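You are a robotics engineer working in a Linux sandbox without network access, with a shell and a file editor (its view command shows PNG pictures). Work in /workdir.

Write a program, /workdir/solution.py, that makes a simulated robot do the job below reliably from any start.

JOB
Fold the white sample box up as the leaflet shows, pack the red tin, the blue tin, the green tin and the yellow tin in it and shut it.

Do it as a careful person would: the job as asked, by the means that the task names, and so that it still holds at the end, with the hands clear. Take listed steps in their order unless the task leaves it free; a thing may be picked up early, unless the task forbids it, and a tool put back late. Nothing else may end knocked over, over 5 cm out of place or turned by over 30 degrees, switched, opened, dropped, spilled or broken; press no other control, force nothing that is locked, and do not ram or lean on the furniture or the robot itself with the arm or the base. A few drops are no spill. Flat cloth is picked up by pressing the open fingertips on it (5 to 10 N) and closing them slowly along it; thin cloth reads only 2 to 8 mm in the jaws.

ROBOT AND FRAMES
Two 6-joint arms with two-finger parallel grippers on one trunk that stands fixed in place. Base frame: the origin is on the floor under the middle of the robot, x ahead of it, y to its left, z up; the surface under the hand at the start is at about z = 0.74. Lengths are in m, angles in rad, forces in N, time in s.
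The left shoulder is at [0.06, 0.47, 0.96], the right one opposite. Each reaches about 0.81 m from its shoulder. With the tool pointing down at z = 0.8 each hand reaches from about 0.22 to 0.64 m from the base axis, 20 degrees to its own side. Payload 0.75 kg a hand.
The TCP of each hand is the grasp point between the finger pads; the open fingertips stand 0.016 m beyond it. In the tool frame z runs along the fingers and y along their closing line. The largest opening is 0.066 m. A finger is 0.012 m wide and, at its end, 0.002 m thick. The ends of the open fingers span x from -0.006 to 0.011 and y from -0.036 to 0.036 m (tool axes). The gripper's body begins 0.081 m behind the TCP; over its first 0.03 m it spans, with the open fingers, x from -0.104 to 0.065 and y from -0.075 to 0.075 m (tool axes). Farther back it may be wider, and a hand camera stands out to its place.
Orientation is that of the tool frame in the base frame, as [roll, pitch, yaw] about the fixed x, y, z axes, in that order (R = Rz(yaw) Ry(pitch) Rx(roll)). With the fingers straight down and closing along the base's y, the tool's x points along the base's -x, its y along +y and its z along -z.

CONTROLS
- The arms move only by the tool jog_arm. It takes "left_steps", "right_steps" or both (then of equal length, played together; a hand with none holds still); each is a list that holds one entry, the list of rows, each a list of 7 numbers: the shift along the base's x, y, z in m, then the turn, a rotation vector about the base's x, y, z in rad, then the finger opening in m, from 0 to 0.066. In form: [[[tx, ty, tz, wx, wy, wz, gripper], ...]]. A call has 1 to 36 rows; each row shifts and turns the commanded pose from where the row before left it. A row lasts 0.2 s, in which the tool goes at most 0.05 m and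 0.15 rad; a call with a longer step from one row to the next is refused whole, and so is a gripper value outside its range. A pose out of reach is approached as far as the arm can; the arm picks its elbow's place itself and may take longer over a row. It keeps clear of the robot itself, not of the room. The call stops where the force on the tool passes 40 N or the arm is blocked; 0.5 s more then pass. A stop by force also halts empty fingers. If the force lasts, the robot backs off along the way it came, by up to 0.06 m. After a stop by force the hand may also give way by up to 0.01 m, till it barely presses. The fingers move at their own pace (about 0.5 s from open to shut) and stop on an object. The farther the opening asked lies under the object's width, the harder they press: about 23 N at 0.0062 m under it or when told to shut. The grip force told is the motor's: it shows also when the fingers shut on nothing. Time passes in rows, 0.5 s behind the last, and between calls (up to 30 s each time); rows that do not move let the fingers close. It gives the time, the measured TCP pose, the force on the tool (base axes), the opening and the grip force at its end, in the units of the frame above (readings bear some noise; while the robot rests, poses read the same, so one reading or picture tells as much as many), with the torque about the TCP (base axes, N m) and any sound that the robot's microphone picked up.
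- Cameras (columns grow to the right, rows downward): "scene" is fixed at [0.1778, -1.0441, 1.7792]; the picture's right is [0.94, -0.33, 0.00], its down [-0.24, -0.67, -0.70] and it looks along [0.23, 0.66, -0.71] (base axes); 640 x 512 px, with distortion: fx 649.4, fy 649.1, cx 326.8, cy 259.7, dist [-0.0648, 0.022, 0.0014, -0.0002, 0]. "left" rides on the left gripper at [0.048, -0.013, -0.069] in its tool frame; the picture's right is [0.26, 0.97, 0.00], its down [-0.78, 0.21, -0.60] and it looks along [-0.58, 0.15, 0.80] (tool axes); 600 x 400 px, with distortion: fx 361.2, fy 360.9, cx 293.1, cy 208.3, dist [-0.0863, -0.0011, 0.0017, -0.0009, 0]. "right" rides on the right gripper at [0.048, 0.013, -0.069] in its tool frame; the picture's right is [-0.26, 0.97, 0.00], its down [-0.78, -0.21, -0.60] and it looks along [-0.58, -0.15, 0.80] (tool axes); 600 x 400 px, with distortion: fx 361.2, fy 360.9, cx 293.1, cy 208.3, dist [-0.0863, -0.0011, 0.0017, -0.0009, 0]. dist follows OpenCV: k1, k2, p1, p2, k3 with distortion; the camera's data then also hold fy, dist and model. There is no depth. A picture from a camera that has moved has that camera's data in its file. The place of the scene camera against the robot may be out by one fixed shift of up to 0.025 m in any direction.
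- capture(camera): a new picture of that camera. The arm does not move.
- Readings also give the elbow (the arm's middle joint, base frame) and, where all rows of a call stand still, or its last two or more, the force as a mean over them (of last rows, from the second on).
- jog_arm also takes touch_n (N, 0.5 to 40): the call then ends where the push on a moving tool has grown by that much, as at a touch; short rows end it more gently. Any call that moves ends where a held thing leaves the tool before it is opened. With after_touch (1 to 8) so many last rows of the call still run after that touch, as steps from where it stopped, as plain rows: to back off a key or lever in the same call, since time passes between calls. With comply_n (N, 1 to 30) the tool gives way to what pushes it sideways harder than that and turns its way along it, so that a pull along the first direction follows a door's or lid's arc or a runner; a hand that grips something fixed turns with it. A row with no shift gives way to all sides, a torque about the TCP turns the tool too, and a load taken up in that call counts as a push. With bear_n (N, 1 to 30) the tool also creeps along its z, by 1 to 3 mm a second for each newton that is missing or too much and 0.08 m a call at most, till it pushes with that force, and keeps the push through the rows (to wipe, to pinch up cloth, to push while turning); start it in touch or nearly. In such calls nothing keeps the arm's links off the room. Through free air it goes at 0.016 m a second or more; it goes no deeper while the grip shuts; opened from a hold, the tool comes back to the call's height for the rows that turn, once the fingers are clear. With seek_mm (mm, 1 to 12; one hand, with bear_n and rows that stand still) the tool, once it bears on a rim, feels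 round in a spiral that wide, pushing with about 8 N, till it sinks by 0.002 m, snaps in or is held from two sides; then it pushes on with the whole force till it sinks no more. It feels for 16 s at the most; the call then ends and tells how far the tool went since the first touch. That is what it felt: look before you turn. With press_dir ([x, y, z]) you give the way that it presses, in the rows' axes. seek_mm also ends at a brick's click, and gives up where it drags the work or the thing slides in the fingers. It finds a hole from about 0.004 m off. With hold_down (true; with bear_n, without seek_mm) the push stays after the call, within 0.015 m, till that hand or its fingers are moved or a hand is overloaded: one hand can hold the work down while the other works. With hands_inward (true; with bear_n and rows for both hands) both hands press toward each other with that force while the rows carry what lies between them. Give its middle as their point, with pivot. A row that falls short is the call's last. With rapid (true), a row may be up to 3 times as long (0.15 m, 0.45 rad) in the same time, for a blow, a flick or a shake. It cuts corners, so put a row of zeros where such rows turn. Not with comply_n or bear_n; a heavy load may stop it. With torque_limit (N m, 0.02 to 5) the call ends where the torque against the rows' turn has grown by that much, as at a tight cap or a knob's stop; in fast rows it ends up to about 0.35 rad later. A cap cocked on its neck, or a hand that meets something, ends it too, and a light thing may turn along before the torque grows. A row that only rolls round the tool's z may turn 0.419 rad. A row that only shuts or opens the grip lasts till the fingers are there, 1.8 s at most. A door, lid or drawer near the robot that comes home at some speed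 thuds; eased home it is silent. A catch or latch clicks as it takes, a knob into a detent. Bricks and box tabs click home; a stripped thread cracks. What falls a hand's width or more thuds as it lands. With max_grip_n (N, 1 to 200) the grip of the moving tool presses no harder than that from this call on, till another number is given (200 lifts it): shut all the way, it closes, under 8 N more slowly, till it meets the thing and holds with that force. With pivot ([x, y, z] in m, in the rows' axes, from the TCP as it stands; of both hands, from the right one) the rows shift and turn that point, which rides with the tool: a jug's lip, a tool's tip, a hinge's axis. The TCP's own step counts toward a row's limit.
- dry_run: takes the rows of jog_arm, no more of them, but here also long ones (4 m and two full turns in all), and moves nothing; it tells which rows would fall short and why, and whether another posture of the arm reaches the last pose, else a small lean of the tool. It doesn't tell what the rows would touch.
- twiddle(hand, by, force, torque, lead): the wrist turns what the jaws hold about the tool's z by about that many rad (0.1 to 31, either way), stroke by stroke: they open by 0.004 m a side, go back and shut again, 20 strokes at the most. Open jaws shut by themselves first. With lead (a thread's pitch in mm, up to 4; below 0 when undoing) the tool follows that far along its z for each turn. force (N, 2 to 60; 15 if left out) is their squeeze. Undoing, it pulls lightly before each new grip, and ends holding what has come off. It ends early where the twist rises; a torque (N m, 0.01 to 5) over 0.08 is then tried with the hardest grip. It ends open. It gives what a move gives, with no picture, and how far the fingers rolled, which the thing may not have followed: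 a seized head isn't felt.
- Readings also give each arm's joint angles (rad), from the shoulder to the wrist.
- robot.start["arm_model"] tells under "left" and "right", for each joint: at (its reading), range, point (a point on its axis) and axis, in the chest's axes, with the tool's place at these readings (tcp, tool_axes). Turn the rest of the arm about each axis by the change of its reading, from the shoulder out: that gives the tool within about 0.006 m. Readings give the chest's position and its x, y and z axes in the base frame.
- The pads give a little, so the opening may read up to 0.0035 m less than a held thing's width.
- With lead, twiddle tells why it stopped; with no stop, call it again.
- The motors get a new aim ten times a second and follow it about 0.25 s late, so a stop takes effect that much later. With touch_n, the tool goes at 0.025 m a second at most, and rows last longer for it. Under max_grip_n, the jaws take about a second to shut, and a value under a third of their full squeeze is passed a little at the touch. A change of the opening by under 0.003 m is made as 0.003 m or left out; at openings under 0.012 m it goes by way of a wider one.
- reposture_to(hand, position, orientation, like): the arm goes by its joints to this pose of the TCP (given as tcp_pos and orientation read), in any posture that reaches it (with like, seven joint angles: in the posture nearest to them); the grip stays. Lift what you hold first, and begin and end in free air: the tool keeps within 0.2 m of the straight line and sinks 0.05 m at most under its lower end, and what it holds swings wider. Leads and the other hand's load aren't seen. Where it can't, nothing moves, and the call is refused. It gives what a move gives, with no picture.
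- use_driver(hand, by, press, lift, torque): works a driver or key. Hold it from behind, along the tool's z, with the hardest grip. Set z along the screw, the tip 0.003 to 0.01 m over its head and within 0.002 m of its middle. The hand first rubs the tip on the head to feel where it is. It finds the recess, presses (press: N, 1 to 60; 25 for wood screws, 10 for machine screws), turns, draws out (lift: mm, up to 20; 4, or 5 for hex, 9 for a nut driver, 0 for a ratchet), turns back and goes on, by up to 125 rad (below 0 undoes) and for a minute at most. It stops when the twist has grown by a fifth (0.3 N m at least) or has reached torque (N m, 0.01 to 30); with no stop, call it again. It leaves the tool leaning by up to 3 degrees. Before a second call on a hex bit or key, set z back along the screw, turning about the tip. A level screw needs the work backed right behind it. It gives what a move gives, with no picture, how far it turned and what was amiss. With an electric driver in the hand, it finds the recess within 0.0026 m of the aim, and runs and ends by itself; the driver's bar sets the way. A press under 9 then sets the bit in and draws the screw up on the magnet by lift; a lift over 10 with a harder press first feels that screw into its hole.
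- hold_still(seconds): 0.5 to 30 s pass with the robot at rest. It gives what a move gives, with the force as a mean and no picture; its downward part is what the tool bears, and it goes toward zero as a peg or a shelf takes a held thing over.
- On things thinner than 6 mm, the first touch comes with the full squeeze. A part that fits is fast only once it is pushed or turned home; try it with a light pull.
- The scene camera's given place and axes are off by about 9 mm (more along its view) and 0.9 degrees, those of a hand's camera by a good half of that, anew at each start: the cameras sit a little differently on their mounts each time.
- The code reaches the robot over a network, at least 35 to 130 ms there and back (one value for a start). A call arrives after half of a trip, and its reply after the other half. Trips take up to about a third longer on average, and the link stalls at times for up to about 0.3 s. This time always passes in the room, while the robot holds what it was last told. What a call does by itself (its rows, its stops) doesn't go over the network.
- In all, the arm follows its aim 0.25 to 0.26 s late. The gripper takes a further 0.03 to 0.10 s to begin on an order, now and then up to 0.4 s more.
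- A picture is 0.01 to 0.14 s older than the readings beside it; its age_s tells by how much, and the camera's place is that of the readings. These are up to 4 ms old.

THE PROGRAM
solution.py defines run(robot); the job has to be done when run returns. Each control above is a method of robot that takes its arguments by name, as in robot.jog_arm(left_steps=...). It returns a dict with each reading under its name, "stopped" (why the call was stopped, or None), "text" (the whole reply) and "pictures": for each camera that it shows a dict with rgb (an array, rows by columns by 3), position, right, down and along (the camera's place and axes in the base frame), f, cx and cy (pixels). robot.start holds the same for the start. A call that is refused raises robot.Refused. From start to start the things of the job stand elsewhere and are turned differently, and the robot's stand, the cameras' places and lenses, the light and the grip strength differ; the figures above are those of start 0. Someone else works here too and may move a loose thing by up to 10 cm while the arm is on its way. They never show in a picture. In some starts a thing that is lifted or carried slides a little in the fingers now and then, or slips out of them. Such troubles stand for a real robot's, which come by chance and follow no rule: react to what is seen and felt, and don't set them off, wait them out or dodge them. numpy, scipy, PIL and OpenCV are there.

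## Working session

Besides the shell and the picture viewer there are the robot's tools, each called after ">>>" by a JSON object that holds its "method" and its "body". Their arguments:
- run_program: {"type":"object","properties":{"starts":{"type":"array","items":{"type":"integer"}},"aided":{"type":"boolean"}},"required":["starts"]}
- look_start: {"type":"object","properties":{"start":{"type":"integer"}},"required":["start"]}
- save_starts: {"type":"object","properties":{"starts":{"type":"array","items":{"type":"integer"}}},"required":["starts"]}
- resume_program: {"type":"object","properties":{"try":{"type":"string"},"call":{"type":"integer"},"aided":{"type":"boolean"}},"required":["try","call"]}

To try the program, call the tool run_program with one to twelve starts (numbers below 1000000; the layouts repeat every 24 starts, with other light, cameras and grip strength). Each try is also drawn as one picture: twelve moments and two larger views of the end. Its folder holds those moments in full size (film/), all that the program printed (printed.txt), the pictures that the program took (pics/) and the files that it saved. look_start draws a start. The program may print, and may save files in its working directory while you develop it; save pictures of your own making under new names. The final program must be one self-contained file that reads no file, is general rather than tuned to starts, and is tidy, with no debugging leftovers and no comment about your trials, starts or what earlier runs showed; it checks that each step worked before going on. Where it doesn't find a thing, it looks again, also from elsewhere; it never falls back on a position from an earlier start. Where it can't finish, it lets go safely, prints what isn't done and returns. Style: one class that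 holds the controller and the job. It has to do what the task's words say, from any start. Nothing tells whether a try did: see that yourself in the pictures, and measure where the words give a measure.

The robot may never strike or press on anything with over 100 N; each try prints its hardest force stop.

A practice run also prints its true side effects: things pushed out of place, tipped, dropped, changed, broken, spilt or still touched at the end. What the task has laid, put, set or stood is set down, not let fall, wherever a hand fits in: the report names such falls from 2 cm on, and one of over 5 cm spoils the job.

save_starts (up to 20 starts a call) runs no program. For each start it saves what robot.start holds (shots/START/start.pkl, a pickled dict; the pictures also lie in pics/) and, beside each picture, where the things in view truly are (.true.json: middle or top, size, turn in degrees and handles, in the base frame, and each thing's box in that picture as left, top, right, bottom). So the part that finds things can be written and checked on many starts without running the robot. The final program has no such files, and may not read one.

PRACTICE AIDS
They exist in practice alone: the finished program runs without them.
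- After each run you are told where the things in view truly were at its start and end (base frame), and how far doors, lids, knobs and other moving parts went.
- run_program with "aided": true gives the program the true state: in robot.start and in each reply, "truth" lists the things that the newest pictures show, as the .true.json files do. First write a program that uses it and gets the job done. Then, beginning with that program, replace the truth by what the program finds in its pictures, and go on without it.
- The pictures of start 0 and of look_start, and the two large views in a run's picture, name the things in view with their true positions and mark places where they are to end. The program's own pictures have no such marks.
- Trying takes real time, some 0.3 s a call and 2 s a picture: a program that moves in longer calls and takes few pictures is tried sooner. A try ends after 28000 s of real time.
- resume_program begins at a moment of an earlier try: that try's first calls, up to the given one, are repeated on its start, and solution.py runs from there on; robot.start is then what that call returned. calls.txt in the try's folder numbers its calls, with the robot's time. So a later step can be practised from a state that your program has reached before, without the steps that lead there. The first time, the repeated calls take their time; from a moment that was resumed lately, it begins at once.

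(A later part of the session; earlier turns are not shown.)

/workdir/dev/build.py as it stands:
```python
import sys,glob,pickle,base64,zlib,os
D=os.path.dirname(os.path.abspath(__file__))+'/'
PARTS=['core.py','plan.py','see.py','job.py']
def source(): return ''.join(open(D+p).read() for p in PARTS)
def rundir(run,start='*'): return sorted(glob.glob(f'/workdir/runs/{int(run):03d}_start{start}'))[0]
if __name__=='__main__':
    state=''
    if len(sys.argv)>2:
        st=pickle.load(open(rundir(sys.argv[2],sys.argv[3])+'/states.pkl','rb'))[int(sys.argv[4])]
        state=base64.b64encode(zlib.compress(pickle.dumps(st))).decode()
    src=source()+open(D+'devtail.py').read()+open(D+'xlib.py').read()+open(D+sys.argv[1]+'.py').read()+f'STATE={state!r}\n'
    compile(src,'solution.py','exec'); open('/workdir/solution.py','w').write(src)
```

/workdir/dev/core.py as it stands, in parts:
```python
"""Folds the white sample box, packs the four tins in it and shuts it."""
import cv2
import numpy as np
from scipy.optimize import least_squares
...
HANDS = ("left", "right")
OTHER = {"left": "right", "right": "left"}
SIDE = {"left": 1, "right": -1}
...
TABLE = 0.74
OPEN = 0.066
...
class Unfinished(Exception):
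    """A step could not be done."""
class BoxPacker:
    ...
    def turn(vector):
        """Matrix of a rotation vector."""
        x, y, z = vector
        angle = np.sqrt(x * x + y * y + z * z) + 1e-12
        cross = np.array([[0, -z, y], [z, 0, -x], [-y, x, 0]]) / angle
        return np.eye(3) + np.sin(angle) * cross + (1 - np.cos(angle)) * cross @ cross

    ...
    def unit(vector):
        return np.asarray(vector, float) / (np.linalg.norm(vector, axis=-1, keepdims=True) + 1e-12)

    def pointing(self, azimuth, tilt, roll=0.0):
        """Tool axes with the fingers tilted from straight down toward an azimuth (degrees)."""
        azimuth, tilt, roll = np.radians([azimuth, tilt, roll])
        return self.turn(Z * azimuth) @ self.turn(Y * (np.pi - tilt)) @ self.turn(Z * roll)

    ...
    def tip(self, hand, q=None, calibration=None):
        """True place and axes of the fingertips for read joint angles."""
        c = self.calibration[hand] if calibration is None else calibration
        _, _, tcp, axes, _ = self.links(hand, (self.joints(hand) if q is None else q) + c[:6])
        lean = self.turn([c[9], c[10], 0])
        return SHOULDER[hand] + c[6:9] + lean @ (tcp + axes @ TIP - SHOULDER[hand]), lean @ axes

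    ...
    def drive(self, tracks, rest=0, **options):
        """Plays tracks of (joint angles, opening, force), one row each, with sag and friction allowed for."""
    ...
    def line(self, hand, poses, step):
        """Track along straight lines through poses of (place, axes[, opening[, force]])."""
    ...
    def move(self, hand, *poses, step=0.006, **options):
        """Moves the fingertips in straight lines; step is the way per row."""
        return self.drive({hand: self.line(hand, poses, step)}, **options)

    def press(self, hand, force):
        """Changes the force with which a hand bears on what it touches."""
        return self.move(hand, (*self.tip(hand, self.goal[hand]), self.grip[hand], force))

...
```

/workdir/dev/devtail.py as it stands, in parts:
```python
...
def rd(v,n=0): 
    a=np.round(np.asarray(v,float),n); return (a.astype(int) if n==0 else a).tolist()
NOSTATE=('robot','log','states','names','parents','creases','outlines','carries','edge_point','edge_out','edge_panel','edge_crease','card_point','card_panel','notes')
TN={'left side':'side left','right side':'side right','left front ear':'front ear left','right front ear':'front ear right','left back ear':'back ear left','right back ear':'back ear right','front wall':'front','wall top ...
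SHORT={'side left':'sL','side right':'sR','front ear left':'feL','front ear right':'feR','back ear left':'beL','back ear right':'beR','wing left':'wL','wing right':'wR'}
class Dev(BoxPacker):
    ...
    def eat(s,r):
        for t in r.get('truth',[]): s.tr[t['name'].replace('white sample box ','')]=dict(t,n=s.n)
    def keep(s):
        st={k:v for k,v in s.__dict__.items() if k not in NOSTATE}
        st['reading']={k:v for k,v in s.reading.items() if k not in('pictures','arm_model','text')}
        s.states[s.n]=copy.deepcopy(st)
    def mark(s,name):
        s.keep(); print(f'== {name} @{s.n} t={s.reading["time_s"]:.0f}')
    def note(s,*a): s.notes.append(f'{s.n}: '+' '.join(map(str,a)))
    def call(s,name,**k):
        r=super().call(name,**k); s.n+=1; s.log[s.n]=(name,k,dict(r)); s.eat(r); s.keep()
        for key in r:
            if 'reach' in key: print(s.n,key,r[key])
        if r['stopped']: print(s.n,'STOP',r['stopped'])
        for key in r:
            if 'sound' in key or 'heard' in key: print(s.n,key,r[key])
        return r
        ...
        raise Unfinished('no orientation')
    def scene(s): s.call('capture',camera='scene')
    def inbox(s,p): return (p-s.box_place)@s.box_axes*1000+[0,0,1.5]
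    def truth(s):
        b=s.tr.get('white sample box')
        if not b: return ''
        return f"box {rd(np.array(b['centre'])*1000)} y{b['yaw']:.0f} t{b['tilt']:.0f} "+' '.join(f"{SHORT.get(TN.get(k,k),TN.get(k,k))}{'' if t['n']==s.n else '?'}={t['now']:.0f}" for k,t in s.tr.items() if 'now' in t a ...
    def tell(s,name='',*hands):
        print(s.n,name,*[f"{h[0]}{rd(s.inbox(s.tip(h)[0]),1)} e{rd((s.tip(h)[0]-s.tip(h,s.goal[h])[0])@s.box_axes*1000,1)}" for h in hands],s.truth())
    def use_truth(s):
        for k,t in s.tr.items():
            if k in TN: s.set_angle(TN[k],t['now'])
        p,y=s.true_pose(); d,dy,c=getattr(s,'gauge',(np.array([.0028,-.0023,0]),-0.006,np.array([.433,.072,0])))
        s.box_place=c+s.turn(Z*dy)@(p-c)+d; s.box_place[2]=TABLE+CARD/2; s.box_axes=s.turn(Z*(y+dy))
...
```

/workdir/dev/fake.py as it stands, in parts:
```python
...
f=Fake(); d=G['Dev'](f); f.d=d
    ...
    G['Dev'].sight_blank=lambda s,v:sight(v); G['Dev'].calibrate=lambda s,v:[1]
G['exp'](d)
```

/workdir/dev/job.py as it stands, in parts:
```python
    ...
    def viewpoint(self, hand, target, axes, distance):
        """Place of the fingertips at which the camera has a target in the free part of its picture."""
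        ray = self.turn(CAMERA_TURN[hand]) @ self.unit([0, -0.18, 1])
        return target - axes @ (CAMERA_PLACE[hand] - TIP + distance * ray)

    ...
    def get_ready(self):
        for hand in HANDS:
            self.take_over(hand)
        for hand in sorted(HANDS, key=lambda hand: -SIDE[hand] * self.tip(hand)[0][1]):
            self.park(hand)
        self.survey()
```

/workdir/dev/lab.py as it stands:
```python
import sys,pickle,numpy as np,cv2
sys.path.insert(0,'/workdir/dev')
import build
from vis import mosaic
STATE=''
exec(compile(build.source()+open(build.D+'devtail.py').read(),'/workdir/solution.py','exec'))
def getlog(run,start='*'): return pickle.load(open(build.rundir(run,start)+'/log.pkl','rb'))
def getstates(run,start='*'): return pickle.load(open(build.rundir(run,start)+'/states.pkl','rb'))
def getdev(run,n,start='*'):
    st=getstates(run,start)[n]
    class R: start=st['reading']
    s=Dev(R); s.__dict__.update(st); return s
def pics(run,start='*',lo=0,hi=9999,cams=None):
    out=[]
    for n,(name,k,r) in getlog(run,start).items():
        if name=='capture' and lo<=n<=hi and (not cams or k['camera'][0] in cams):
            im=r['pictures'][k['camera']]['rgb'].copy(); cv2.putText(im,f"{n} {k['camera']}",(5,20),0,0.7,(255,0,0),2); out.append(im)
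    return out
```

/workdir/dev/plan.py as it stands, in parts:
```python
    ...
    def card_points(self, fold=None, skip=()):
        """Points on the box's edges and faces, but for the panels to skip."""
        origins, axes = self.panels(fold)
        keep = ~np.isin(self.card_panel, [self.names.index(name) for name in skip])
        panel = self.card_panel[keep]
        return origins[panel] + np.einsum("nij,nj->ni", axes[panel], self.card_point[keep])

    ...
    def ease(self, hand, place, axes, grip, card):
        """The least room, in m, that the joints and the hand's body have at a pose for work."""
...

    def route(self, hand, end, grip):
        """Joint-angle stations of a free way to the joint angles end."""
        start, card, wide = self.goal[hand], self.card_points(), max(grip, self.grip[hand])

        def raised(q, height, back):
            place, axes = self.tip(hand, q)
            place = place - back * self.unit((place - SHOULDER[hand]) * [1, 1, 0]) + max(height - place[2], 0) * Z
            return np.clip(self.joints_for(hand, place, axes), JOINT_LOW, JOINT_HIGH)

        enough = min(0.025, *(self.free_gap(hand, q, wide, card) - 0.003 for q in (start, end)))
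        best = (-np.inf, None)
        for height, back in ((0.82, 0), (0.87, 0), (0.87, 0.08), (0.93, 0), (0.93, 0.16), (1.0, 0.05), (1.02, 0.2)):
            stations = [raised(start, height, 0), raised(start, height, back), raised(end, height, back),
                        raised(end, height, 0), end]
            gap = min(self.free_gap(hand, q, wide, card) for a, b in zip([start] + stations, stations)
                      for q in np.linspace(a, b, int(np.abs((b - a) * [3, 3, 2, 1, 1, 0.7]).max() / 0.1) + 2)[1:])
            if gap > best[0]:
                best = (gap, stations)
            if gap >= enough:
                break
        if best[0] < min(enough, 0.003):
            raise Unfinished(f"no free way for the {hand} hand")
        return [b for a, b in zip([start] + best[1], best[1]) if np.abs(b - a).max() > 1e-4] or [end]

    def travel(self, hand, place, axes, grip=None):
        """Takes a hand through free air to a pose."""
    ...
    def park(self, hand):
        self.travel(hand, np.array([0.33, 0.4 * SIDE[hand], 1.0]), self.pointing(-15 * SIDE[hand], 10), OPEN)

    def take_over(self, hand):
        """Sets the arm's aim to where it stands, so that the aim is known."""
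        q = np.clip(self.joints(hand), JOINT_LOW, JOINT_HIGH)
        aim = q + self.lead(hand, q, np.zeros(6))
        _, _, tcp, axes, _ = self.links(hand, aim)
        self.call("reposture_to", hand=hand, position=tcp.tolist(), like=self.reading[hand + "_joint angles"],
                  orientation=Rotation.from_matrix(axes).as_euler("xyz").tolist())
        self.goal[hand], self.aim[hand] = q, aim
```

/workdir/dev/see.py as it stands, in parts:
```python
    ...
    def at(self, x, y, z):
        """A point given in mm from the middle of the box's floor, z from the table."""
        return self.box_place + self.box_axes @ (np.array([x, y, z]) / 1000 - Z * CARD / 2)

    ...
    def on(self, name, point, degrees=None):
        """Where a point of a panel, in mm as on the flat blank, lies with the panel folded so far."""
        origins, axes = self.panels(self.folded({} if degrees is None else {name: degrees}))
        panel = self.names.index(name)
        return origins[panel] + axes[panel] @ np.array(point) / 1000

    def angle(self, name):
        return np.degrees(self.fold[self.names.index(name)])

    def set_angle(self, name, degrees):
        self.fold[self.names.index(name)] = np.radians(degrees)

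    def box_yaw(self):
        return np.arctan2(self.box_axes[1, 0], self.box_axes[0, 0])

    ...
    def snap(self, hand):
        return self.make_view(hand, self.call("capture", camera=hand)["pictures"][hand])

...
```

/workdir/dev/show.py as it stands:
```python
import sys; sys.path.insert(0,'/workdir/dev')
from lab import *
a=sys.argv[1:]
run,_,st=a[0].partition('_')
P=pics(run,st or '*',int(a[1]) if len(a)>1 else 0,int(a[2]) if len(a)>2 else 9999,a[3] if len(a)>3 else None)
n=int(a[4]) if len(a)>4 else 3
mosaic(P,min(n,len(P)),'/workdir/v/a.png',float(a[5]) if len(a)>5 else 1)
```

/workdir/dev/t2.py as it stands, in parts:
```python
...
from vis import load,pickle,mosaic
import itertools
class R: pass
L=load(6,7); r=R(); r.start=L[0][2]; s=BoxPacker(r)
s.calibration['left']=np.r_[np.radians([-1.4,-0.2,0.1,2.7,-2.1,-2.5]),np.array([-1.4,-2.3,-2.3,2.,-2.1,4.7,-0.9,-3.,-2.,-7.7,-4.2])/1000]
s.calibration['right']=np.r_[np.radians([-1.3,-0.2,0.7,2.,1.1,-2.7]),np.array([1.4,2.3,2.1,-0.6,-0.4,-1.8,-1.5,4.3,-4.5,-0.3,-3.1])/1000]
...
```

```bash
cd /workdir; cat > dev/x3.py <<'EOF'
def exp(s):
    h='left'; o='right'; s.use_truth()
    B=s.tip(h,s.goal[h])[1]; sg=np.sign(B[0,1]); off=B@[0,sg*OPEN/2,0]; F0=s.force[o]
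    def P(a):
        e=s.on('side right',(130.8,15,-1.5),a)
        return (e-0.012*Z if a<90 else s.on('side right',(120,15,-1.5),a))-off
    def t(n): print(n,rd(s.inbox(s.tip(h)[0]+off),1),rd((s.tip(h)[0]-s.tip(h,s.goal[h])[0])*1000),s.truth())
    def go(A,f):
        F=[f*(s.on('side right',(0,0,1000),a)-s.on('side right',(0,0,0),a)) for a in A]
        s.drive({h:s.line(h,[(P(a),B,OPEN,x) for a,x in zip(A,F)],0.004),o:s.line(o,[(*s.tip(o,s.goal[o]),0,F0-F[-1]*[1,1,0])],0.002)}); t(A[-1]); s.use_truth()
    def w(sec): s.call('hold_still',seconds=sec); t('wait')
    go([50,35],0); w(10); go([60,90,110,135],5); w(30); w(30); go([110,90,60,40],0)
    go([60,90,110,135],5); go([110,90,60,40],0)
    go([60,90,110,135,155],5); go([135,110,90,60,40],0)
    go([60,90,110,135,155,175],8); s.scene(); go([155,135,110,90,60,40],0); w(30); s.scene()
EOF
python3 dev/build.py x3 16 7 114 && python3 dev/fake.py | grep -v 'box \[' | head -20
```

```text
(no output)
```

>>> {"method": "resume_program", "body": {"try": "016_start7", "call": 114, "aided": true}}

```text
start 7: the program ran to its end; ended at 398 s after 15 calls; force stops 0; side effects: sample box is still touched; picture: runs/017_start7/film.png
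truly, at the start (base frame, m): white sample box middle [0.433, 0.072, 0.741], turned 1.0 degrees; red tin middle [0.402, -0.24, 0.754], turned -100.0 degrees; white sample box inside top [0.433, 0.074, 0.743], turned 1.0 degrees; blue tin middle [0.479, -0.237, 0.754], turned -91.0 degrees; green tin middle [0.557, -0.234, 0.754], turned -82.0 degrees; yellow tin middle [0.635, -0.231, 0.754], turned -73.0 degrees; white sample box left side middle [0.321, 0.07, 0.741], turned to 0.0 degrees (shut 90.0, open 0.0); tin carrier middle [0.518, -0.235, 0.743], turned -88.0 degrees; green cloth middle [0.51, -0.414, 0.758], its own corners [[0.488, -0.306, 0.741], [0.493, -0.423, 0.745], [0.501, -0.579, 0.741], [0.6, -0.346, 0.741]], 38% lying open; white sample box left front ear middle [0.324, -0.032, 0.741], turned to -0.0 degrees (shut 90.0, open 0.0); white sample box left back ear middle [0.32, 0.17, 0.741], turned to 0.0 degrees (shut 90.0, open 0.0); white sample box front wall middle [0.435, -0.029, 0.741], turned to -0.0 degrees (shut 90.0, open 0.0); white sample box wall top middle [0.436, -0.052, 0.741], turned to -0.0 degrees (shut 90.0, open 0.0); white sample box back wall middle [0.43, 0.174, 0.741], turned to -0.0 degrees (shut 90.0, open 0.0); white sample box inner wall middle [0.436, -0.074, 0.741], turned to -0.0 degrees (shut 90.0, open 0.0); white sample box right side middle [0.544, 0.075, 0.741], turned to 0.0 degrees (shut 90.0, open 0.0)
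truly, at the end (base frame, m): white sample box middle [0.429, 0.075, 0.741], turned 4.0 degrees; red tin middle [0.402, -0.24, 0.754], turned -100.0 degrees; white sample box inside top [0.429, 0.076, 0.743], turned 4.0 degrees; blue tin middle [0.479, -0.237, 0.754], turned -91.0 degrees; green tin middle [0.557, -0.234, 0.754], turned -82.0 degrees; yellow tin middle [0.635, -0.231, 0.754], turned -73.0 degrees; white sample box right side middle [0.523, 0.081, 0.761], turned to 81.7 degrees (shut 90.0, open 0.0); white sample box right back ear middle [0.516, 0.182, 0.761], turned to -1.3 degrees (shut 90.0, open 0.0); white sample box left side middle [0.318, 0.067, 0.742], turned to 0.0 degrees (shut 90.0, open 0.0); white sample box front wall middle [0.436, -0.026, 0.742], turned to 1.9 degrees (shut 90.0, open 0.0); white sample box back wall middle [0.421, 0.176, 0.741], turned to 0.0 degrees (shut 90.0, open 0.0); white sample box wall top middle [0.437, -0.049, 0.743], turned to -1.0 degrees (shut 90.0, open 0.0); white sample box left front ear middle [0.325, -0.035, 0.742], turned to 0.1 degrees (shut 90.0, open 0.0); white sample box right front ear middle [0.531, -0.021, 0.761], turned to -1.4 degrees (shut 90.0, open 0.0); white sample box inner wall middle [0.439, -0.072, 0.743], turned to -0.7 degrees (shut 90.0, open 0.0); white sample box left back ear middle [0.311, 0.167, 0.742], turned to 0.0 degrees (shut 90.0, open 0.0)
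truly, parts that move: white sample box left side turns from 90 (shut) to 0 (open) degrees: 0 at the start, 0 to 0 on the way, 0 at the end; white sample box left front ear turns from 90 (shut) to 0 (open) degrees: -0 at the start, -0 to 0.1 on the way, 0.1 at the end; white sample box left back ear turns from 90 (shut) to 0 (open) degrees: 0 at the start, 0 to 0 on the way, 0 at the end; white sample box front wall turns from 90 (shut) to 0 (open) degrees: -0 at the start, -0 to 2.1 on the way, 1.9 at the end; white sample box wall top turns from 90 (shut) to 0 (open) degrees: -0 at the start, -1.1 to -0 on the way, -1 at the end; white sample box back wall turns from 90 (shut) to 0 (open) degrees: -0 at the start, -0 to -0 on the way, 0 at the end; white sample box inner wall turns from 90 (shut) to 0 (open) degrees: -0 at the start, -0.7 to -0 on the way, -0.7 at the end; white sample box right side turns from 90 (shut) to 0 (open) degrees: 0 at the start, 0 to 140.6 on the way, 81.7 at the end
35 [126.0, 15.3, 11.0] [1, 0, 0] box [429, 74, 741] y4 t0 front=2 rim=-1 sR=68 feR=-1
wait [127.2, 15.5, 10.6] [3, 1, 0] box [429, 75, 741] y4 t0 front=2 rim=-1 sR=68 feR=-1
135 [74.9, 15.0, 23.9] [2, 0, 1] box [429, 75, 741] y4 t0 front=2 rim=-1 sR=132 feR=-2
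wait [73.3, 14.7, 26.3] [1, 0, 4] box [429, 75, 741] y4 t0 front=2 rim=-1 sR=131 feR=-2
wait [73.6, 14.0, 28.2] [1, -1, 5] box [429, 75, 741] y4 t0 front=2 rim=-1 sR=129 feR=-2
40 [124.5, 15.8, 13.9] [2, 1, 0] box [429, 75, 741] y4 t0 front=2 rim=-1 sR=79 feR=-1
135 [73.9, 15.2, 23.9] [2, 0, 1] box [429, 75, 741] y4 t0 front=2 rim=-1 sR=134 feR=-2
40 [124.1, 15.0, 14.6] [2, 0, 1] box [429, 75, 741] y4 t0 front=2 rim=-1 sR=79 feR=-1
155 [73.0, 14.9, 21.8] [7, 0, 7] box [429, 75, 741] y4 t0 front=2 rim=-1 sR=137 beR=-4 feR=-5
40 [124.2, 15.8, 14.6] [2, 1, 1] box [429, 75, 741] y4 t0 front=2 rim=-1 sR=80 feR=-1
175 [72.9, 11.9, 19.6] [10, -2, 14] box [429, 75, 741] y4 t0 front=2 rim=-1 sR=140 beR=-12 feR=-12
40 [124.1, 16.3, 14.8] [1, 1, 1] box [429, 75, 741] y4 t0 front=2 rim=-1 sR=82 beR=-1 feR=-1
wait [125.5, 17.3, 12.6] [3, 2, -1] box [429, 75, 741] y4 t0 front=2 rim=-1 sR=82 beR=-1 feR=-1
== end @129 t=398
```

```bash
cd /workdir
python3 - <<'EOF'
s=open('dev/plan.py').read()
s=s.replace('''    def route(self''','''    def around(self, azimuth, tilt, roll=0, spread=(40, 15, 0)):
        """Tool axes near a wish (degrees, in the box's axes), the nearest first."""
        steps = [np.arange(-(reach // size), reach // size + 1) * size for reach, size in zip(spread, (10, 5, 15))]
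        changes = sorted(itertools.product(*steps), key=lambda change: np.linalg.norm(change / np.array([10, 5, 15])))
        return [self.turn(Z * self.box_yaw()) @ self.pointing(azimuth + a, tilt + t, roll + r) for a, t, r in changes]

    def choose(self, hand, wishes, path, grip):
        """The first of the wished tool axes, or its half turn, that leaves the hand room all along path(axes)."""
        card, best = self.card_points(), (0.0, None)
        for wish in wishes:
            for axes in (wish, wish * [-1, -1, 1]):
                room = np.inf
                for pose in path(axes):
                    room = min(room, self.ease(hand, *pose[:2], grip, card))
                    if room <= best[0]:
                        break
                else:
                    best = (room, axes)
            if best[0] > 0.012:
                break
        if best[1] is None:
            raise Unfinished(f"the {hand} hand has no room for its work")
        return best[1]

    def route(self''')
open('dev/plan.py','w').write(s)
s=open('dev/core.py').read()
s=s.replace('import cv2\n','import itertools\n\nimport cv2\n')
open('dev/core.py','w').write(s)
s=open('dev/build.py').read()
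s=s.replace("'job.py']","'job.py','fold.py']")
open('dev/build.py','w').write(s)
s=open('dev/devtail.py').read()
s=s.replace('''    def scene(s)''','''    def refit(s,hand,*a,**k):
        if getattr(s,'cheat',True): s.snap(hand); s.use_truth()
        else: super().refit(hand,*a,**k)
    def scene(s)''')
s=s.replace('''s.eat(r); s.keep()
''','''s.eat(r); s.keep()
        if name!='capture': s.note(*[f"{h[0]}{rd(s.inbox(s.tip(h)[0]))} e{rd((s.tip(h)[0]-s.tip(h,s.goal[h])[0])@s.box_axes*1000)} g{r[h+'_grip_width']*1000:.0f} F{np.linalg.norm(r[h+'_wrist_force']):.0f}" for h in HANDS if h+'_steps' in k],s.truth(),'<'+[f.name for f in traceback.extract_stack() if f.name not in('call','drive','move','press')][-1])
''')
open('dev/devtail.py','w').write(s)
s=open('dev/fake.py').read()
s=s.replace("G['exp'](d)","G['Dev'].refit=lambda *a,**k:None\nG['Dev'].use_truth=lambda *a,**k:None\nG['exp'](d)")
open('dev/fake.py','w').write(s)
EOF
cat > dev/fold.py <<'EOF'

    # ------------------------------------------------------------------ handling the box

    def look(self, hand, x=0, y=0, z=20, distance=0.27):
        """Takes the hand's camera to where it sees a part of the box, and fits the box to the picture."""
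        target = self.at(x, y, z)
        axes = self.choose(hand, self.around(-60 * SIDE[hand], 5),
                           lambda axes: [(self.viewpoint(hand, target, axes, distance), axes)], OPEN)
        self.travel(hand, self.viewpoint(hand, target, axes, distance), axes, OPEN)
        self.refit(hand)

    @staticmethod
    def finger_at(point, axes, toward, opening=OPEN):
        """The pose that has one fingertip at a point and the other one toward a direction from it."""
        return point + axes[:, 1] * np.sign(axes[:, 1] @ toward) * opening / 2, axes, opening

    def face(self, name, degrees=None):
        """The way that a panel's inside faces."""
        return self.on(name, (0, 0, 1000), degrees) - self.on(name, (0, 0, 0), degrees)

    def come_down(self, hand, pose, height=0.03):
        self.travel(hand, pose[0] + height * Z, *pose[1:3])
        self.move(hand, (pose[0] + 0.006 * Z, pose[1]), (pose[0] + 0.002 * Z, pose[1]), pose, step=0.01)

    def lift_off(self, hand, height=0.05):
        place, axes = self.tip(hand, self.goal[hand])
        self.move(hand, (place, axes, self.grip[hand], 0 * Z), (place + 0.006 * Z, axes), (place + height * Z, axes),
                  step=0.012)

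    def work(self, hand, poses, step=0.004):
        """Moves one hand while the other one, which holds the box down, bears against its pushes."""
        holder = OTHER[hand]
        track = self.line(hand, poses, step)
        down = self.force[holder] * Z
        return self.drive({hand: track, holder: [(self.goal[holder], self.grip[holder], down - force * [1, 1, 0])
                                                 for _, _, force in track]})

    def hold(self, hand, x, y, tilt=40):
        """Holds the box's floor down with the shut fingers."""
        place = self.at(x, y, 2)
        axes = self.choose(hand, self.around(-80 * SIDE[hand], tilt), lambda axes: [(place, axes)], 0)
        self.come_down(hand, (place, axes, 0), 0.06)
        self.press(hand, -20 * Z)

    def slide_box(self, hand, goal):
        """Drags the box under the open fingertips to a place, square to the robot."""
        start, yaw = self.at(0, 0, 2), self.box_yaw()
        shift = np.r_[goal - start[:2], 0]

        def path(axes):
            return [(start + share * shift, self.turn(-Z * yaw * share) @ axes) for share in np.linspace(0, 1, 7)]

        axes = self.choose(hand, self.around(-55 * SIDE[hand] - np.degrees(yaw) / 2, 15, 0, (50, 30, 0)), path, OPEN)
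        self.come_down(hand, (start, axes, OPEN), 0.06)
        self.press(hand, -8 * Z)
        self.move(hand, *path(axes), step=0.003)
        self.lift_off(hand, 0.06)
        self.box_place, self.box_axes = self.box_place + shift, np.eye(3)

    # ------------------------------------------------------------------ the folds

    def side_axes(self, hand, sign, path):
        lean = self.turn(self.box_axes[:, 1] * np.radians(6 * sign))
        return self.choose(hand, [lean @ axes for axes in self.around(-90 * SIDE[hand], 30, 0, (0, 10, 0))], path, OPEN)

    def pry_side(self, hand, name, y):
        """Lifts a flat side off the table by the grip of a fingertip on its edge."""
        sign = np.sign(self.creases[self.names.index(name)][0][0])
        inward = -sign * self.box_axes[:, 0]

        def pose(axes, x, degrees, push=0, sink=0.0):
            point = self.on(name, (sign * x, y, -1.5), degrees)
            along = self.unit(self.on(name, (0, y, -1.5), degrees) - point)
            return (*self.finger_at(point - sink * Z, axes, inward),
                    push * (along + min(degrees / 60, 0.2) * self.face(name, degrees)))

        def path(axes):
            return [pose(axes, 139, 0, 0, 0.002), pose(axes, 129, 0, 0, 0.002), pose(axes, 129, 0, 14, 0.002),
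                    *(pose(axes, 129, degrees, 14) for degrees in (4, 8, 12, 20, 30, 40, 50, 60)), pose(axes, 129, 60)]

        axes = self.side_axes(hand, sign, path)
        self.come_down(hand, path(axes)[0])
        self.work(hand, path(axes)[1:], 0.002)
        self.work(hand, [pose(axes, 142, 45), (pose(axes, 142, 45)[0] + 0.02 * Z, axes)], 0.008)
        self.set_angle(name, 25)

    def bend_side(self, hand, name, y, degrees, seconds):
        """Bends a side that is off the table well past upright and holds it there, so that the crease sets."""
        sign = np.sign(self.creases[self.names.index(name)][0][0])
        inward = -sign * self.box_axes[:, 0]

        def pose(axes, angle, push):
            point = self.on(name, (sign * 130.8, y, -1.5), angle) - 0.012 * Z
            if angle > 90:
                point = self.on(name, (sign * 118.8, y, -1.5), angle)
            point[2] = max(point[2], TABLE + 0.001)
            return *self.finger_at(point, axes, inward), push * self.face(name, max(angle, 60))

        def path(axes):
            first = pose(axes, self.angle(name), 0)
            return [(first[0] - 0.009 * inward, *first[1:]), first,
                    *(pose(axes, angle, 5) for angle in np.linspace(self.angle(name), degrees, 10))]

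        axes = self.side_axes(hand, sign, path)
        self.come_down(hand, path(axes)[0], 0.04)
        self.work(hand, path(axes)[1:])
        self.call("hold_still", seconds=seconds)
        self.work(hand, [pose(axes, angle, 0) for angle in (110, 90, 70, 50)], 0.008)
        self.lift_off(hand)
        self.set_angle(name, 75)

    def fold_ear(self, hand, name, degrees, seconds):
        """Sweeps an ear in with the shut fingers and holds it there."""
        x, y = np.sign(self.outlines[self.names.index(name)].mean(0))

        def pose(axes, angle, push=0.0):
            return self.on(name, (x * 114, y * 110, -8), angle), axes, 0, push * self.face(name, angle)

        def path(axes):
            return [pose(axes, self.angle(name) - 25),
                    *(pose(axes, angle, 1) for angle in np.linspace(self.angle(name), degrees, 10))]

        axes = self.choose(hand, self.around(-50 * SIDE[hand], 5, 0, (30, 15, 90)), path, 0)
        self.come_down(hand, path(axes)[0], 0.05)
        self.work(hand, path(axes)[1:], 0.006)
        self.call("hold_still", seconds=seconds)
        self.work(hand, [pose(axes, angle) for angle in (135, 110, 85, 60)], 0.008)
        self.lift_off(hand, 0.04)
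        self.set_angle(name, 85)
EOF
cat > dev/x4.py <<'EOF'
def exp(s):
    s.slide_box('right',np.array([0.40,0.01])); s.look('left'); s.mark('slid'); s.hold('right',0,-20); s.look('left')
    for n,sec in(('side right',10),('side left',30)):
        s.pry_side('left',n,-15); s.refit('left'); s.tell('pried')
        s.bend_side('left',n,20,140,sec); s.refit('left'); s.look('left'); s.tell('bent'); s.mark(n)
    for n,d,sec in(('back ear right',150,1),('back ear left',170,1)):
        s.fold_ear('left',n,d,sec); s.look('left'); s.tell(n)
    s.lift_off('right'); s.look('right'); s.hold('left',0,20); s.look('right')
    for n,d,sec in(('front ear right',170,1),('front ear left',170,10)):
        s.fold_ear('right',n,d,sec); s.look('right'); s.tell(n)
EOF
python3 dev/build.py x4 7 7 41 && python3 dev/fake.py | grep -v 'box \[' | head -20
```

```text
== slid @48 t=25
== side right @65 t=85
== side left @77 t=120Traceback (most recent call last):
  File "/workdir/dev/fake.py", line 31, in <module>
    G['exp'](d)
    ~~~~~~~~^^^
  File "/workdir/solution.py", line 1018, in exp
    s.lift_off('right'); s.look('right'); s.hold('left',0,20); s.look('right')
                         ~~~~~~^^^^^^^^^
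  File "/workdir/solution.py", line 780, in look
    self.travel(hand, self.viewpoint(hand, target, axes, distance), axes, OPEN)
    ~~~~~~~~~~~^^^^^^^^^^^^^^^^^^^^^^^^^^^^^^^^^^^^^^^^^^^^^^^^^^^^^^^^^^^^^^^^
  File "/workdir/solution.py", line 380, in travel
    if not self.drive({hand: self.swing(hand, self.route(hand, end, grip), grip)}, rest=1):
                                              ~~~~~~~~~~^^^^^^^^^^^^^^^^^
  File "/workdir/solution.py", line 371, in route
    raise Unfinished(f"no free way for the {hand} hand")
Unfinished: no free way for the right hand
```

```bash
cd /workdir; python3 - <<'EOF'
s=open('dev/plan.py').read()
s=s.replace('''        self.travel(hand, np.array([0.33, 0.4 * SIDE[hand], 1.0]), self.pointing(-15 * SIDE[hand], 10), OPEN)
''','''        """Lets go of the box, and takes the hand out of the other one's way."""
        if self.force[hand].any():
            self.lift_off(hand, 0.07)
        place = np.array([0.33, 0.38 * SIDE[hand], 1.02])
        if np.linalg.norm(self.tip(hand)[0] - place) > 0.03:
            self.travel(hand, place, self.pointing(-20 * SIDE[hand], 10), OPEN)
''')
open('dev/plan.py','w').write(s)
s=open('dev/x4.py').read()
s=s.replace("s.lift_off('right'); s.look('right'); s.hold","s.park('right'); s.hold").replace("s.look('left'); s.mark('slid')","s.look('right'); s.mark('slid')")
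open('dev/x4.py','w').write(s)
EOF
python3 dev/build.py x4 7 7 41 && python3 dev/fake.py | grep -v 'box \[' | head -20
```

```text
== slid @48 t=28
== side right @65 t=86
== side left @77 t=122Traceback (most recent call last):
  File "/workdir/dev/fake.py", line 31, in <module>
    G['exp'](d)
    ~~~~~~~~^^^
  File "/workdir/solution.py", line 1023, in exp
    s.park('right'); s.hold('left',0,20); s.look('right')
    ~~~~~~^^^^^^^^^
  File "/workdir/solution.py", line 389, in park
    self.travel(hand, place, self.pointing(-20 * SIDE[hand], 10), OPEN)
    ~~~~~~~~~~~^^^^^^^^^^^^^^^^^^^^^^^^^^^^^^^^^^^^^^^^^^^^^^^^^^^^^^^^
  File "/workdir/solution.py", line 380, in travel
    if not self.drive({hand: self.swing(hand, self.route(hand, end, grip), grip)}, rest=1):
                                              ~~~~~~~~~~^^^^^^^^^^^^^^^^^
  File "/workdir/solution.py", line 371, in route
    raise Unfinished(f"no free way for the {hand} hand")
Unfinished: no free way for the right hand
```

```bash
cd /workdir; python3 - <<'EOF'
s=open('dev/plan.py').read()
s=s.replace('''    def take_over''','''    def clear(self):
        for hand in sorted(HANDS, key=lambda hand: (self.force[hand].any(), -SIDE[hand] * self.tip(hand)[0][1])):
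            self.park(hand)

    def take_over''')
s=s.replace("def choose(self, hand, wishes, path, grip):","def choose(self, hand, wishes, path, grip, enough=0.012):").replace("best[0] > 0.012","best[0] > enough")
open('dev/plan.py','w').write(s)
s=open('dev/job.py').read()
s=s.replace('''        for hand in sorted(HANDS, key=lambda hand: -SIDE[hand] * self.tip(hand)[0][1]):
            self.park(hand)
''','''        self.clear()
''')
open('dev/job.py','w').write(s)
s=open('dev/fold.py').read()
s=s.replace("distance), axes)], OPEN)","distance), axes)], OPEN, 0.03)")
open('dev/fold.py','w').write(s)
s=open('dev/x4.py').read()
s=s.replace("s.park('right'); s.hold","s.clear(); s.hold")
open('dev/x4.py','w').write(s)
EOF
python3 dev/build.py x4 7 7 41 && python3 dev/fake.py | grep -v 'box \[' | head -20
```

```text
== slid @48 t=28
== side right @65 t=86
== side left @77 t=122
```

>>> {"method": "resume_program", "body": {"try": "007_start7", "call": 41, "aided": true}}

```text
start 7: the program ran to its end; ended at 157 s after 19 calls; force stops 0; side effects: sample box is still touched; picture: runs/018_start7/film.png
truly, at the start (base frame, m): white sample box middle [0.433, 0.072, 0.741], turned 1.0 degrees; red tin middle [0.402, -0.24, 0.754], turned -100.0 degrees; white sample box inside top [0.433, 0.074, 0.743], turned 1.0 degrees; blue tin middle [0.479, -0.237, 0.754], turned -91.0 degrees; green tin middle [0.557, -0.234, 0.754], turned -82.0 degrees; yellow tin middle [0.635, -0.231, 0.754], turned -73.0 degrees; white sample box left side middle [0.321, 0.07, 0.741], turned to 0.0 degrees (shut 90.0, open 0.0); tin carrier middle [0.518, -0.235, 0.743], turned -88.0 degrees; green cloth middle [0.51, -0.414, 0.758], its own corners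 [[0.488, -0.306, 0.741], [0.493, -0.423, 0.745], [0.501, -0.579, 0.741], [0.6, -0.346, 0.741]], 38% lying open; white sample box left front ear middle [0.324, -0.032, 0.741], turned to -0.0 degrees (shut 90.0, open 0.0); white sample box left back ear middle [0.32, 0.17, 0.741], turned to 0.0 degrees (shut 90.0, open 0.0); white sample box front wall middle [0.435, -0.029, 0.741], turned to -0.0 degrees (shut 90.0, open 0.0); white sample box wall top middle [0.436, -0.052, 0.741], turned to -0.0 degrees (shut 90.0, open 0.0); white sample box back wall middle [0.43, 0.174, 0.741], turned to -0.0 degrees (shut 90.0, open 0.0); white sample box inner wall middle [0.436, -0.074, 0.741], turned to -0.0 degrees (shut 90.0, open 0.0); white sample box right side middle [0.544, 0.075, 0.741], turned to 0.0 degrees (shut 90.0, open 0.0)
truly, at the end (base frame, m): white sample box middle [0.401, 0.013, 0.741], turned 1.0 degrees; red tin middle [0.402, -0.24, 0.754], turned -100.0 degrees; white sample box inside top [0.401, 0.015, 0.743], turned 1.0 degrees; blue tin middle [0.479, -0.237, 0.754], turned -91.0 degrees; green tin middle [0.557, -0.234, 0.754], turned -82.0 degrees; yellow tin middle [0.635, -0.231, 0.754], turned -73.0 degrees; white sample box right side middle [0.512, 0.016, 0.742], turned to 0.1 degrees (shut 90.0, open 0.0); white sample box front wall middle [0.403, -0.088, 0.742], turned to 0.2 degrees (shut 90.0, open 0.0); white sample box wall top middle [0.404, -0.111, 0.742], turned to -0.0 degrees (shut 90.0, open 0.0); white sample box inner wall middle [0.404, -0.133, 0.742], turned to -0.0 degrees (shut 90.0, open 0.0); white sample box right front ear middle [0.514, -0.086, 0.742], turned to 0.0 degrees (shut 90.0, open 0.0); white sample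 box left side middle [0.289, 0.011, 0.742], turned to 0.1 degrees (shut 90.0, open 0.0); white sample box right back ear middle [0.509, 0.116, 0.742], turned to 0.0 degrees (shut 90.0, open 0.0); white sample box back wall middle [0.398, 0.115, 0.742], turned to 0.0 degrees (shut 90.0, open 0.0); white sample box left front ear middle [0.292, -0.092, 0.742], turned to 0.1 degrees (shut 90.0, open 0.0); white sample box left back ear middle [0.287, 0.111, 0.742], turned to 0.0 degrees (shut 90.0, open 0.0)
truly, parts that move: white sample box left side turns from 90 (shut) to 0 (open) degrees: 0 at the start, 0 to 0.1 on the way, 0.1 at the end; white sample box left front ear turns from 90 (shut) to 0 (open) degrees: -0 at the start, -0 to 0.1 on the way, 0.1 at the end; white sample box left back ear turns from 90 (shut) to 0 (open) degrees: 0 at the start, 0 to 0 on the way, 0 at the end; white sample box front wall turns from 90 (shut) to 0 (open) degrees: -0 at the start, -0 to 0.2 on the way, 0.2 at the end; white sample box wall top turns from 90 (shut) to 0 (open) degrees: -0 at the start, -0 to -0 on the way, -0 at the end; white sample box back wall turns from 90 (shut) to 0 (open) degrees: -0 at the start, -0 to -0 on the way, 0 at the end; white sample box inner wall turns from 90 (shut) to 0 (open) degrees: -0 at the start, -0 to -0 on the way, -0 at the end; white sample box right side turns from 90 (shut) to 0 (open) degrees: 0 at the start, 0 to 0.1 on the way, 0.1 at the end
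== slid @49 t=126
60 pried box [401, 13, 741] y1 t0 
:
  File "solution.py", line 993, in run
    try: exp(s)
         ~~~^^^
  File "solution.py", line 1023, in exp
    s.bend_side('left',n,20,140,sec); s.refit('left'); s.look('left'); s.tell('bent'); s.mark(n)
    ~~~~~~~~~~~^^^^^^^^^^^^^^^^^^^^^
  File "solution.py", line 884, in bend_side
    self.come_down(hand, path(axes)[0], 0.04)
    ~~~~~~~~~~~~~~^^^^^^^^^^^^^^^^^^^^^^^^^^^
  File "solution.py", line 801, in come_down
    self.travel(hand, pose[0] + height * Z, *pose[1:3])
    ~~~~~~~~~~~^^^^^^^^^^^^^^^^^^^^^^^^^^^^^^^^^^^^^^^^
  File "solution.py", line 380, in travel
    if not self.drive({hand: self.swing(hand, self.route(hand, end, grip), grip)}, rest=1):
                                              ~~~~~~~~~~^^^^^^^^^^^^^^^^^
  File "solution.py", line 371, in route
    raise Unfinished(f"no free way for the {hand} hand")
<run_path>.Unfinished: no free way for the left hand

== end @60 t=157
```

```bash
cd /workdir; cat runs/018_start7/notes.txt; python3 dev/show.py 18 49 60 lr 3
```

```text
42: r[43, -108, 156] e[43, -108, 94] g66 F22 box [433, 72, 741] y1 t0  <travel
43: r[0, -1, 64] e[0, -1, 2] g66 F5 box [433, 72, 741] y1 t0  <travel
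44: r[-1, 1, 5] e[-1, 1, 3] g66 F18 box [433, 72, 741] y1 t0  <come_down
45: r[-1, 1, 5] e[-1, 1, 3] g66 F28 box [433, 73, 741] y1 t0  <slide_box
46: r[-37, -57, 5] e[0, 2, 3] g66 F20 box [399, 16, 741] y-1 t0  <slide_box
47: r[-38, -60, 60] e[-1, -1, -2] g66 F9 box [399, 15, 742] y-1 t0  <lift_off
48: r[-60, -66, 171] e[-1, -1, 1] g66 F21 box [399, 15, 742] y-1 t0  <travel
50: r[0, -20, 64] e[0, 0, 2] g0 F6 box [399, 15, 742] y-1 t0  <travel
51: r[1, -19, 6] e[1, 1, 4] g0 F16 box [399, 16, 741] y-1 t0  <come_down
52: r[2, -19, 5] e[2, 1, 3] g0 F24 box [400, 17, 741] y-1 t0  <hold
53: l[-60, 66, 170] e[-1, 1, 0] g66 F16 box [400, 17, 741] y-1 t0  <travel
55: l[106, -15, 31] e[0, 0, 0] g66 F5 box [400, 17, 741] y-1 t0  <travel
56: l[109, -17, 6] e[3, -2, 4] g65 F10 box [400, 17, 741] y-1 t0  <come_down
57: l[68, -18, 28] e[-11, -3, -9] g66 F23 r[14, -25, 5] e[15, -4, 3] g0 F16 box [401, 13, 741] y1 t0  <work
58: l[74, -16, 34] e[-4, -1, -3] g66 F16 r[14, -25, 5] e[15, -4, 3] g0 F16 box [401, 13, 741] y1 t0  <work
59: l[95, -13, 56] e[-1, 2, -3] g66 F11 r[14, -25, 5] e[15, -4, 3] g0 F14 box [401, 13, 741] y1 t0  <work
```

View /workdir/v/a.png

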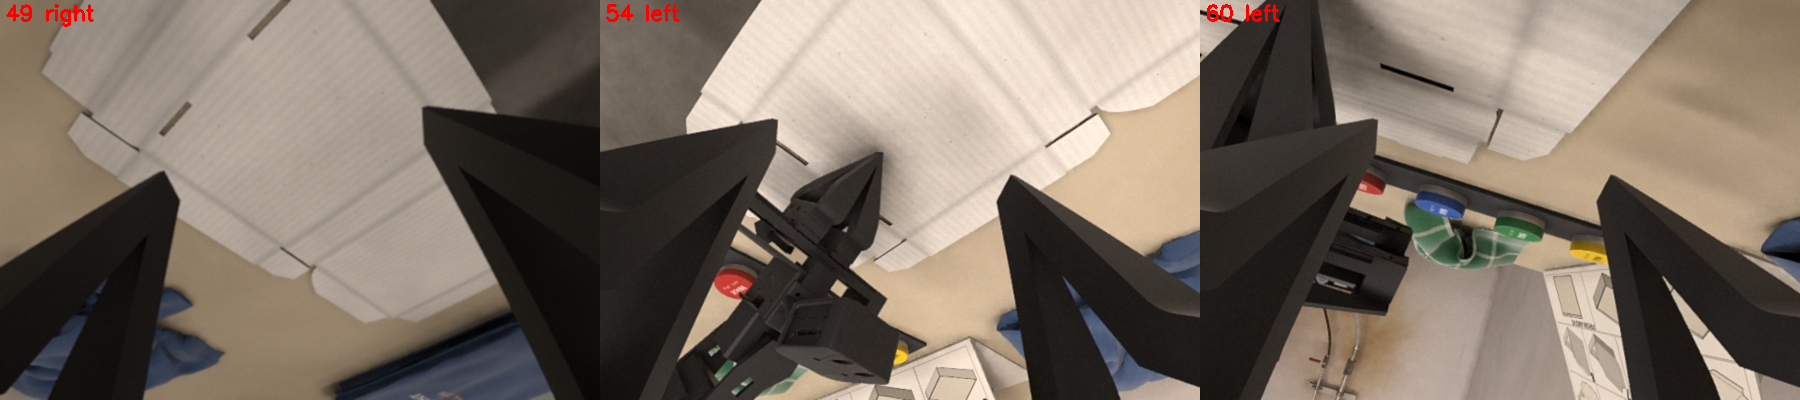

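```bash
cd /workdir; python3 - <<'EOF'
s=open('dev/devtail.py').read()
s=s.replace('''    def scene(s)''','''    def work(s,hand,poses,*a,**k):
        if not SPLIT: return super().work(hand,poses,*a,**k)
        for i in range(0,len(poses),SPLIT): r=super().work(hand,poses[i:i+SPLIT],*a,**k)
        return r
    def scene(s)''')
s=s.replace("NOSTATE=","SPLIT=0\nNOSTATE=")
open('dev/devtail.py','w').write(s)
EOF
cat > dev/x5.py <<'EOF'
def exp(s):
    global SPLIT; SPLIT=1
    for n,sec in(('side right',10),('side left',30)):
        s.pry_side('left',n,-10); s.refit('left'); s.tell('pried'); s.lift_off('left',0.02)
EOF
python3 dev/build.py x5 18 7 54 && python3 dev/fake.py | grep -v 'box \[' | head -20
```

```text
(no output)
```

>>> {"method": "resume_program", "body": {"try": "018_start7", "call": 54, "aided": true}}

```text
start 7: the program ran to its end; ended at 188 s after 34 calls; force stops 0; side effects: sample box is still touched; picture: runs/019_start7/film.png
truly, at the start (base frame, m): white sample box middle [0.433, 0.072, 0.741], turned 1.0 degrees; red tin middle [0.402, -0.24, 0.754], turned -100.0 degrees; white sample box inside top [0.433, 0.074, 0.743], turned 1.0 degrees; blue tin middle [0.479, -0.237, 0.754], turned -91.0 degrees; green tin middle [0.557, -0.234, 0.754], turned -82.0 degrees; yellow tin middle [0.635, -0.231, 0.754], turned -73.0 degrees; white sample box left side middle [0.321, 0.07, 0.741], turned to 0.0 degrees (shut 90.0, open 0.0); tin carrier middle [0.518, -0.235, 0.743], turned -88.0 degrees; green cloth middle [0.51, -0.414, 0.758], its own corners [[0.488, -0.306, 0.741], [0.493, -0.423, 0.745], [0.501, -0.579, 0.741], [0.6, -0.346, 0.741]], 38% lying open; white sample box left front ear middle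 [0.324, -0.032, 0.741], turned to -0.0 degrees (shut 90.0, open 0.0); white sample box left back ear middle [0.32, 0.17, 0.741], turned to 0.0 degrees (shut 90.0, open 0.0); white sample box front wall middle [0.435, -0.029, 0.741], turned to -0.0 degrees (shut 90.0, open 0.0); white sample box wall top middle [0.436, -0.052, 0.741], turned to -0.0 degrees (shut 90.0, open 0.0); white sample box back wall middle [0.43, 0.174, 0.741], turned to -0.0 degrees (shut 90.0, open 0.0); white sample box inner wall middle [0.436, -0.074, 0.741], turned to -0.0 degrees (shut 90.0, open 0.0); white sample box right side middle [0.544, 0.075, 0.741], turned to 0.0 degrees (shut 90.0, open 0.0)
truly, at the end (base frame, m): white sample box middle [0.399, 0.016, 0.741], turned 1.0 degrees; red tin middle [0.402, -0.24, 0.754], turned -100.0 degrees; white sample box inside top [0.399, 0.018, 0.743], turned 1.0 degrees; blue tin middle [0.479, -0.237, 0.754], turned -91.0 degrees; green tin middle [0.557, -0.234, 0.754], turned -82.0 degrees; yellow tin middle [0.635, -0.231, 0.754], turned -73.0 degrees; white sample box front wall middle [0.401, -0.085, 0.742], turned to 0.3 degrees (shut 90.0, open 0.0); white sample box left side middle [0.288, 0.014, 0.746], turned to 13.0 degrees (shut 90.0, open 0.0); white sample box wall top middle [0.401, -0.108, 0.742], turned to -0.0 degrees (shut 90.0, open 0.0); white sample box right side middle [0.51, 0.018, 0.742], turned to 0.2 degrees (shut 90.0, open 0.0); white sample box inner wall middle [0.401, -0.131, 0.742], turned to -0.0 degrees (shut 90.0, open 0.0); white sample box left front ear middle [0.29, -0.088, 0.746], turned to 0.2 degrees (shut 90.0, open 0.0); white sample box back wall middle [0.397, 0.117, 0.741], turned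 to 0.0 degrees (shut 90.0, open 0.0); white sample box right front ear middle [0.511, -0.085, 0.742], turned to 0.0 degrees (shut 90.0, open 0.0); white sample box left back ear middle [0.287, 0.114, 0.746], turned to 0.0 degrees (shut 90.0, open 0.0); white sample box right back ear middle [0.508, 0.118, 0.742], turned to 0.0 degrees (shut 90.0, open 0.0)
truly, parts that move: white sample box left side turns from 90 (shut) to 0 (open) degrees: 0 at the start, 0 to 36 on the way, 13 at the end; white sample box left front ear turns from 90 (shut) to 0 (open) degrees: -0 at the start, -0 to 0.2 on the way, 0.2 at the end; white sample box left back ear turns from 90 (shut) to 0 (open) degrees: 0 at the start, 0 to 0 on the way, 0 at the end; white sample box front wall turns from 90 (shut) to 0 (open) degrees: -0 at the start, -0 to 0.3 on the way, 0.3 at the end; white sample box wall top turns from 90 (shut) to 0 (open) degrees: -0 at the start, -0 to -0 on the way, -0 at the end; white sample box back wall turns from 90 (shut) to 0 (open) degrees: -0 at the start, -0 to -0 on the way, 0 at the end; white sample box inner wall turns from 90 (shut) to 0 (open) degrees: -0 at the start, -0 to -0 on the way, -0 at the end; white sample box right side turns from 90 (shut) to 0 (open) degrees: 0 at the start, 0 to 12.6 on the way, 0.2 at the end
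70 pried box [395, 13, 741] y2 t0 
87 pried box [399, 16, 741] y1 t0 sL=13
== end @88 t=188
```

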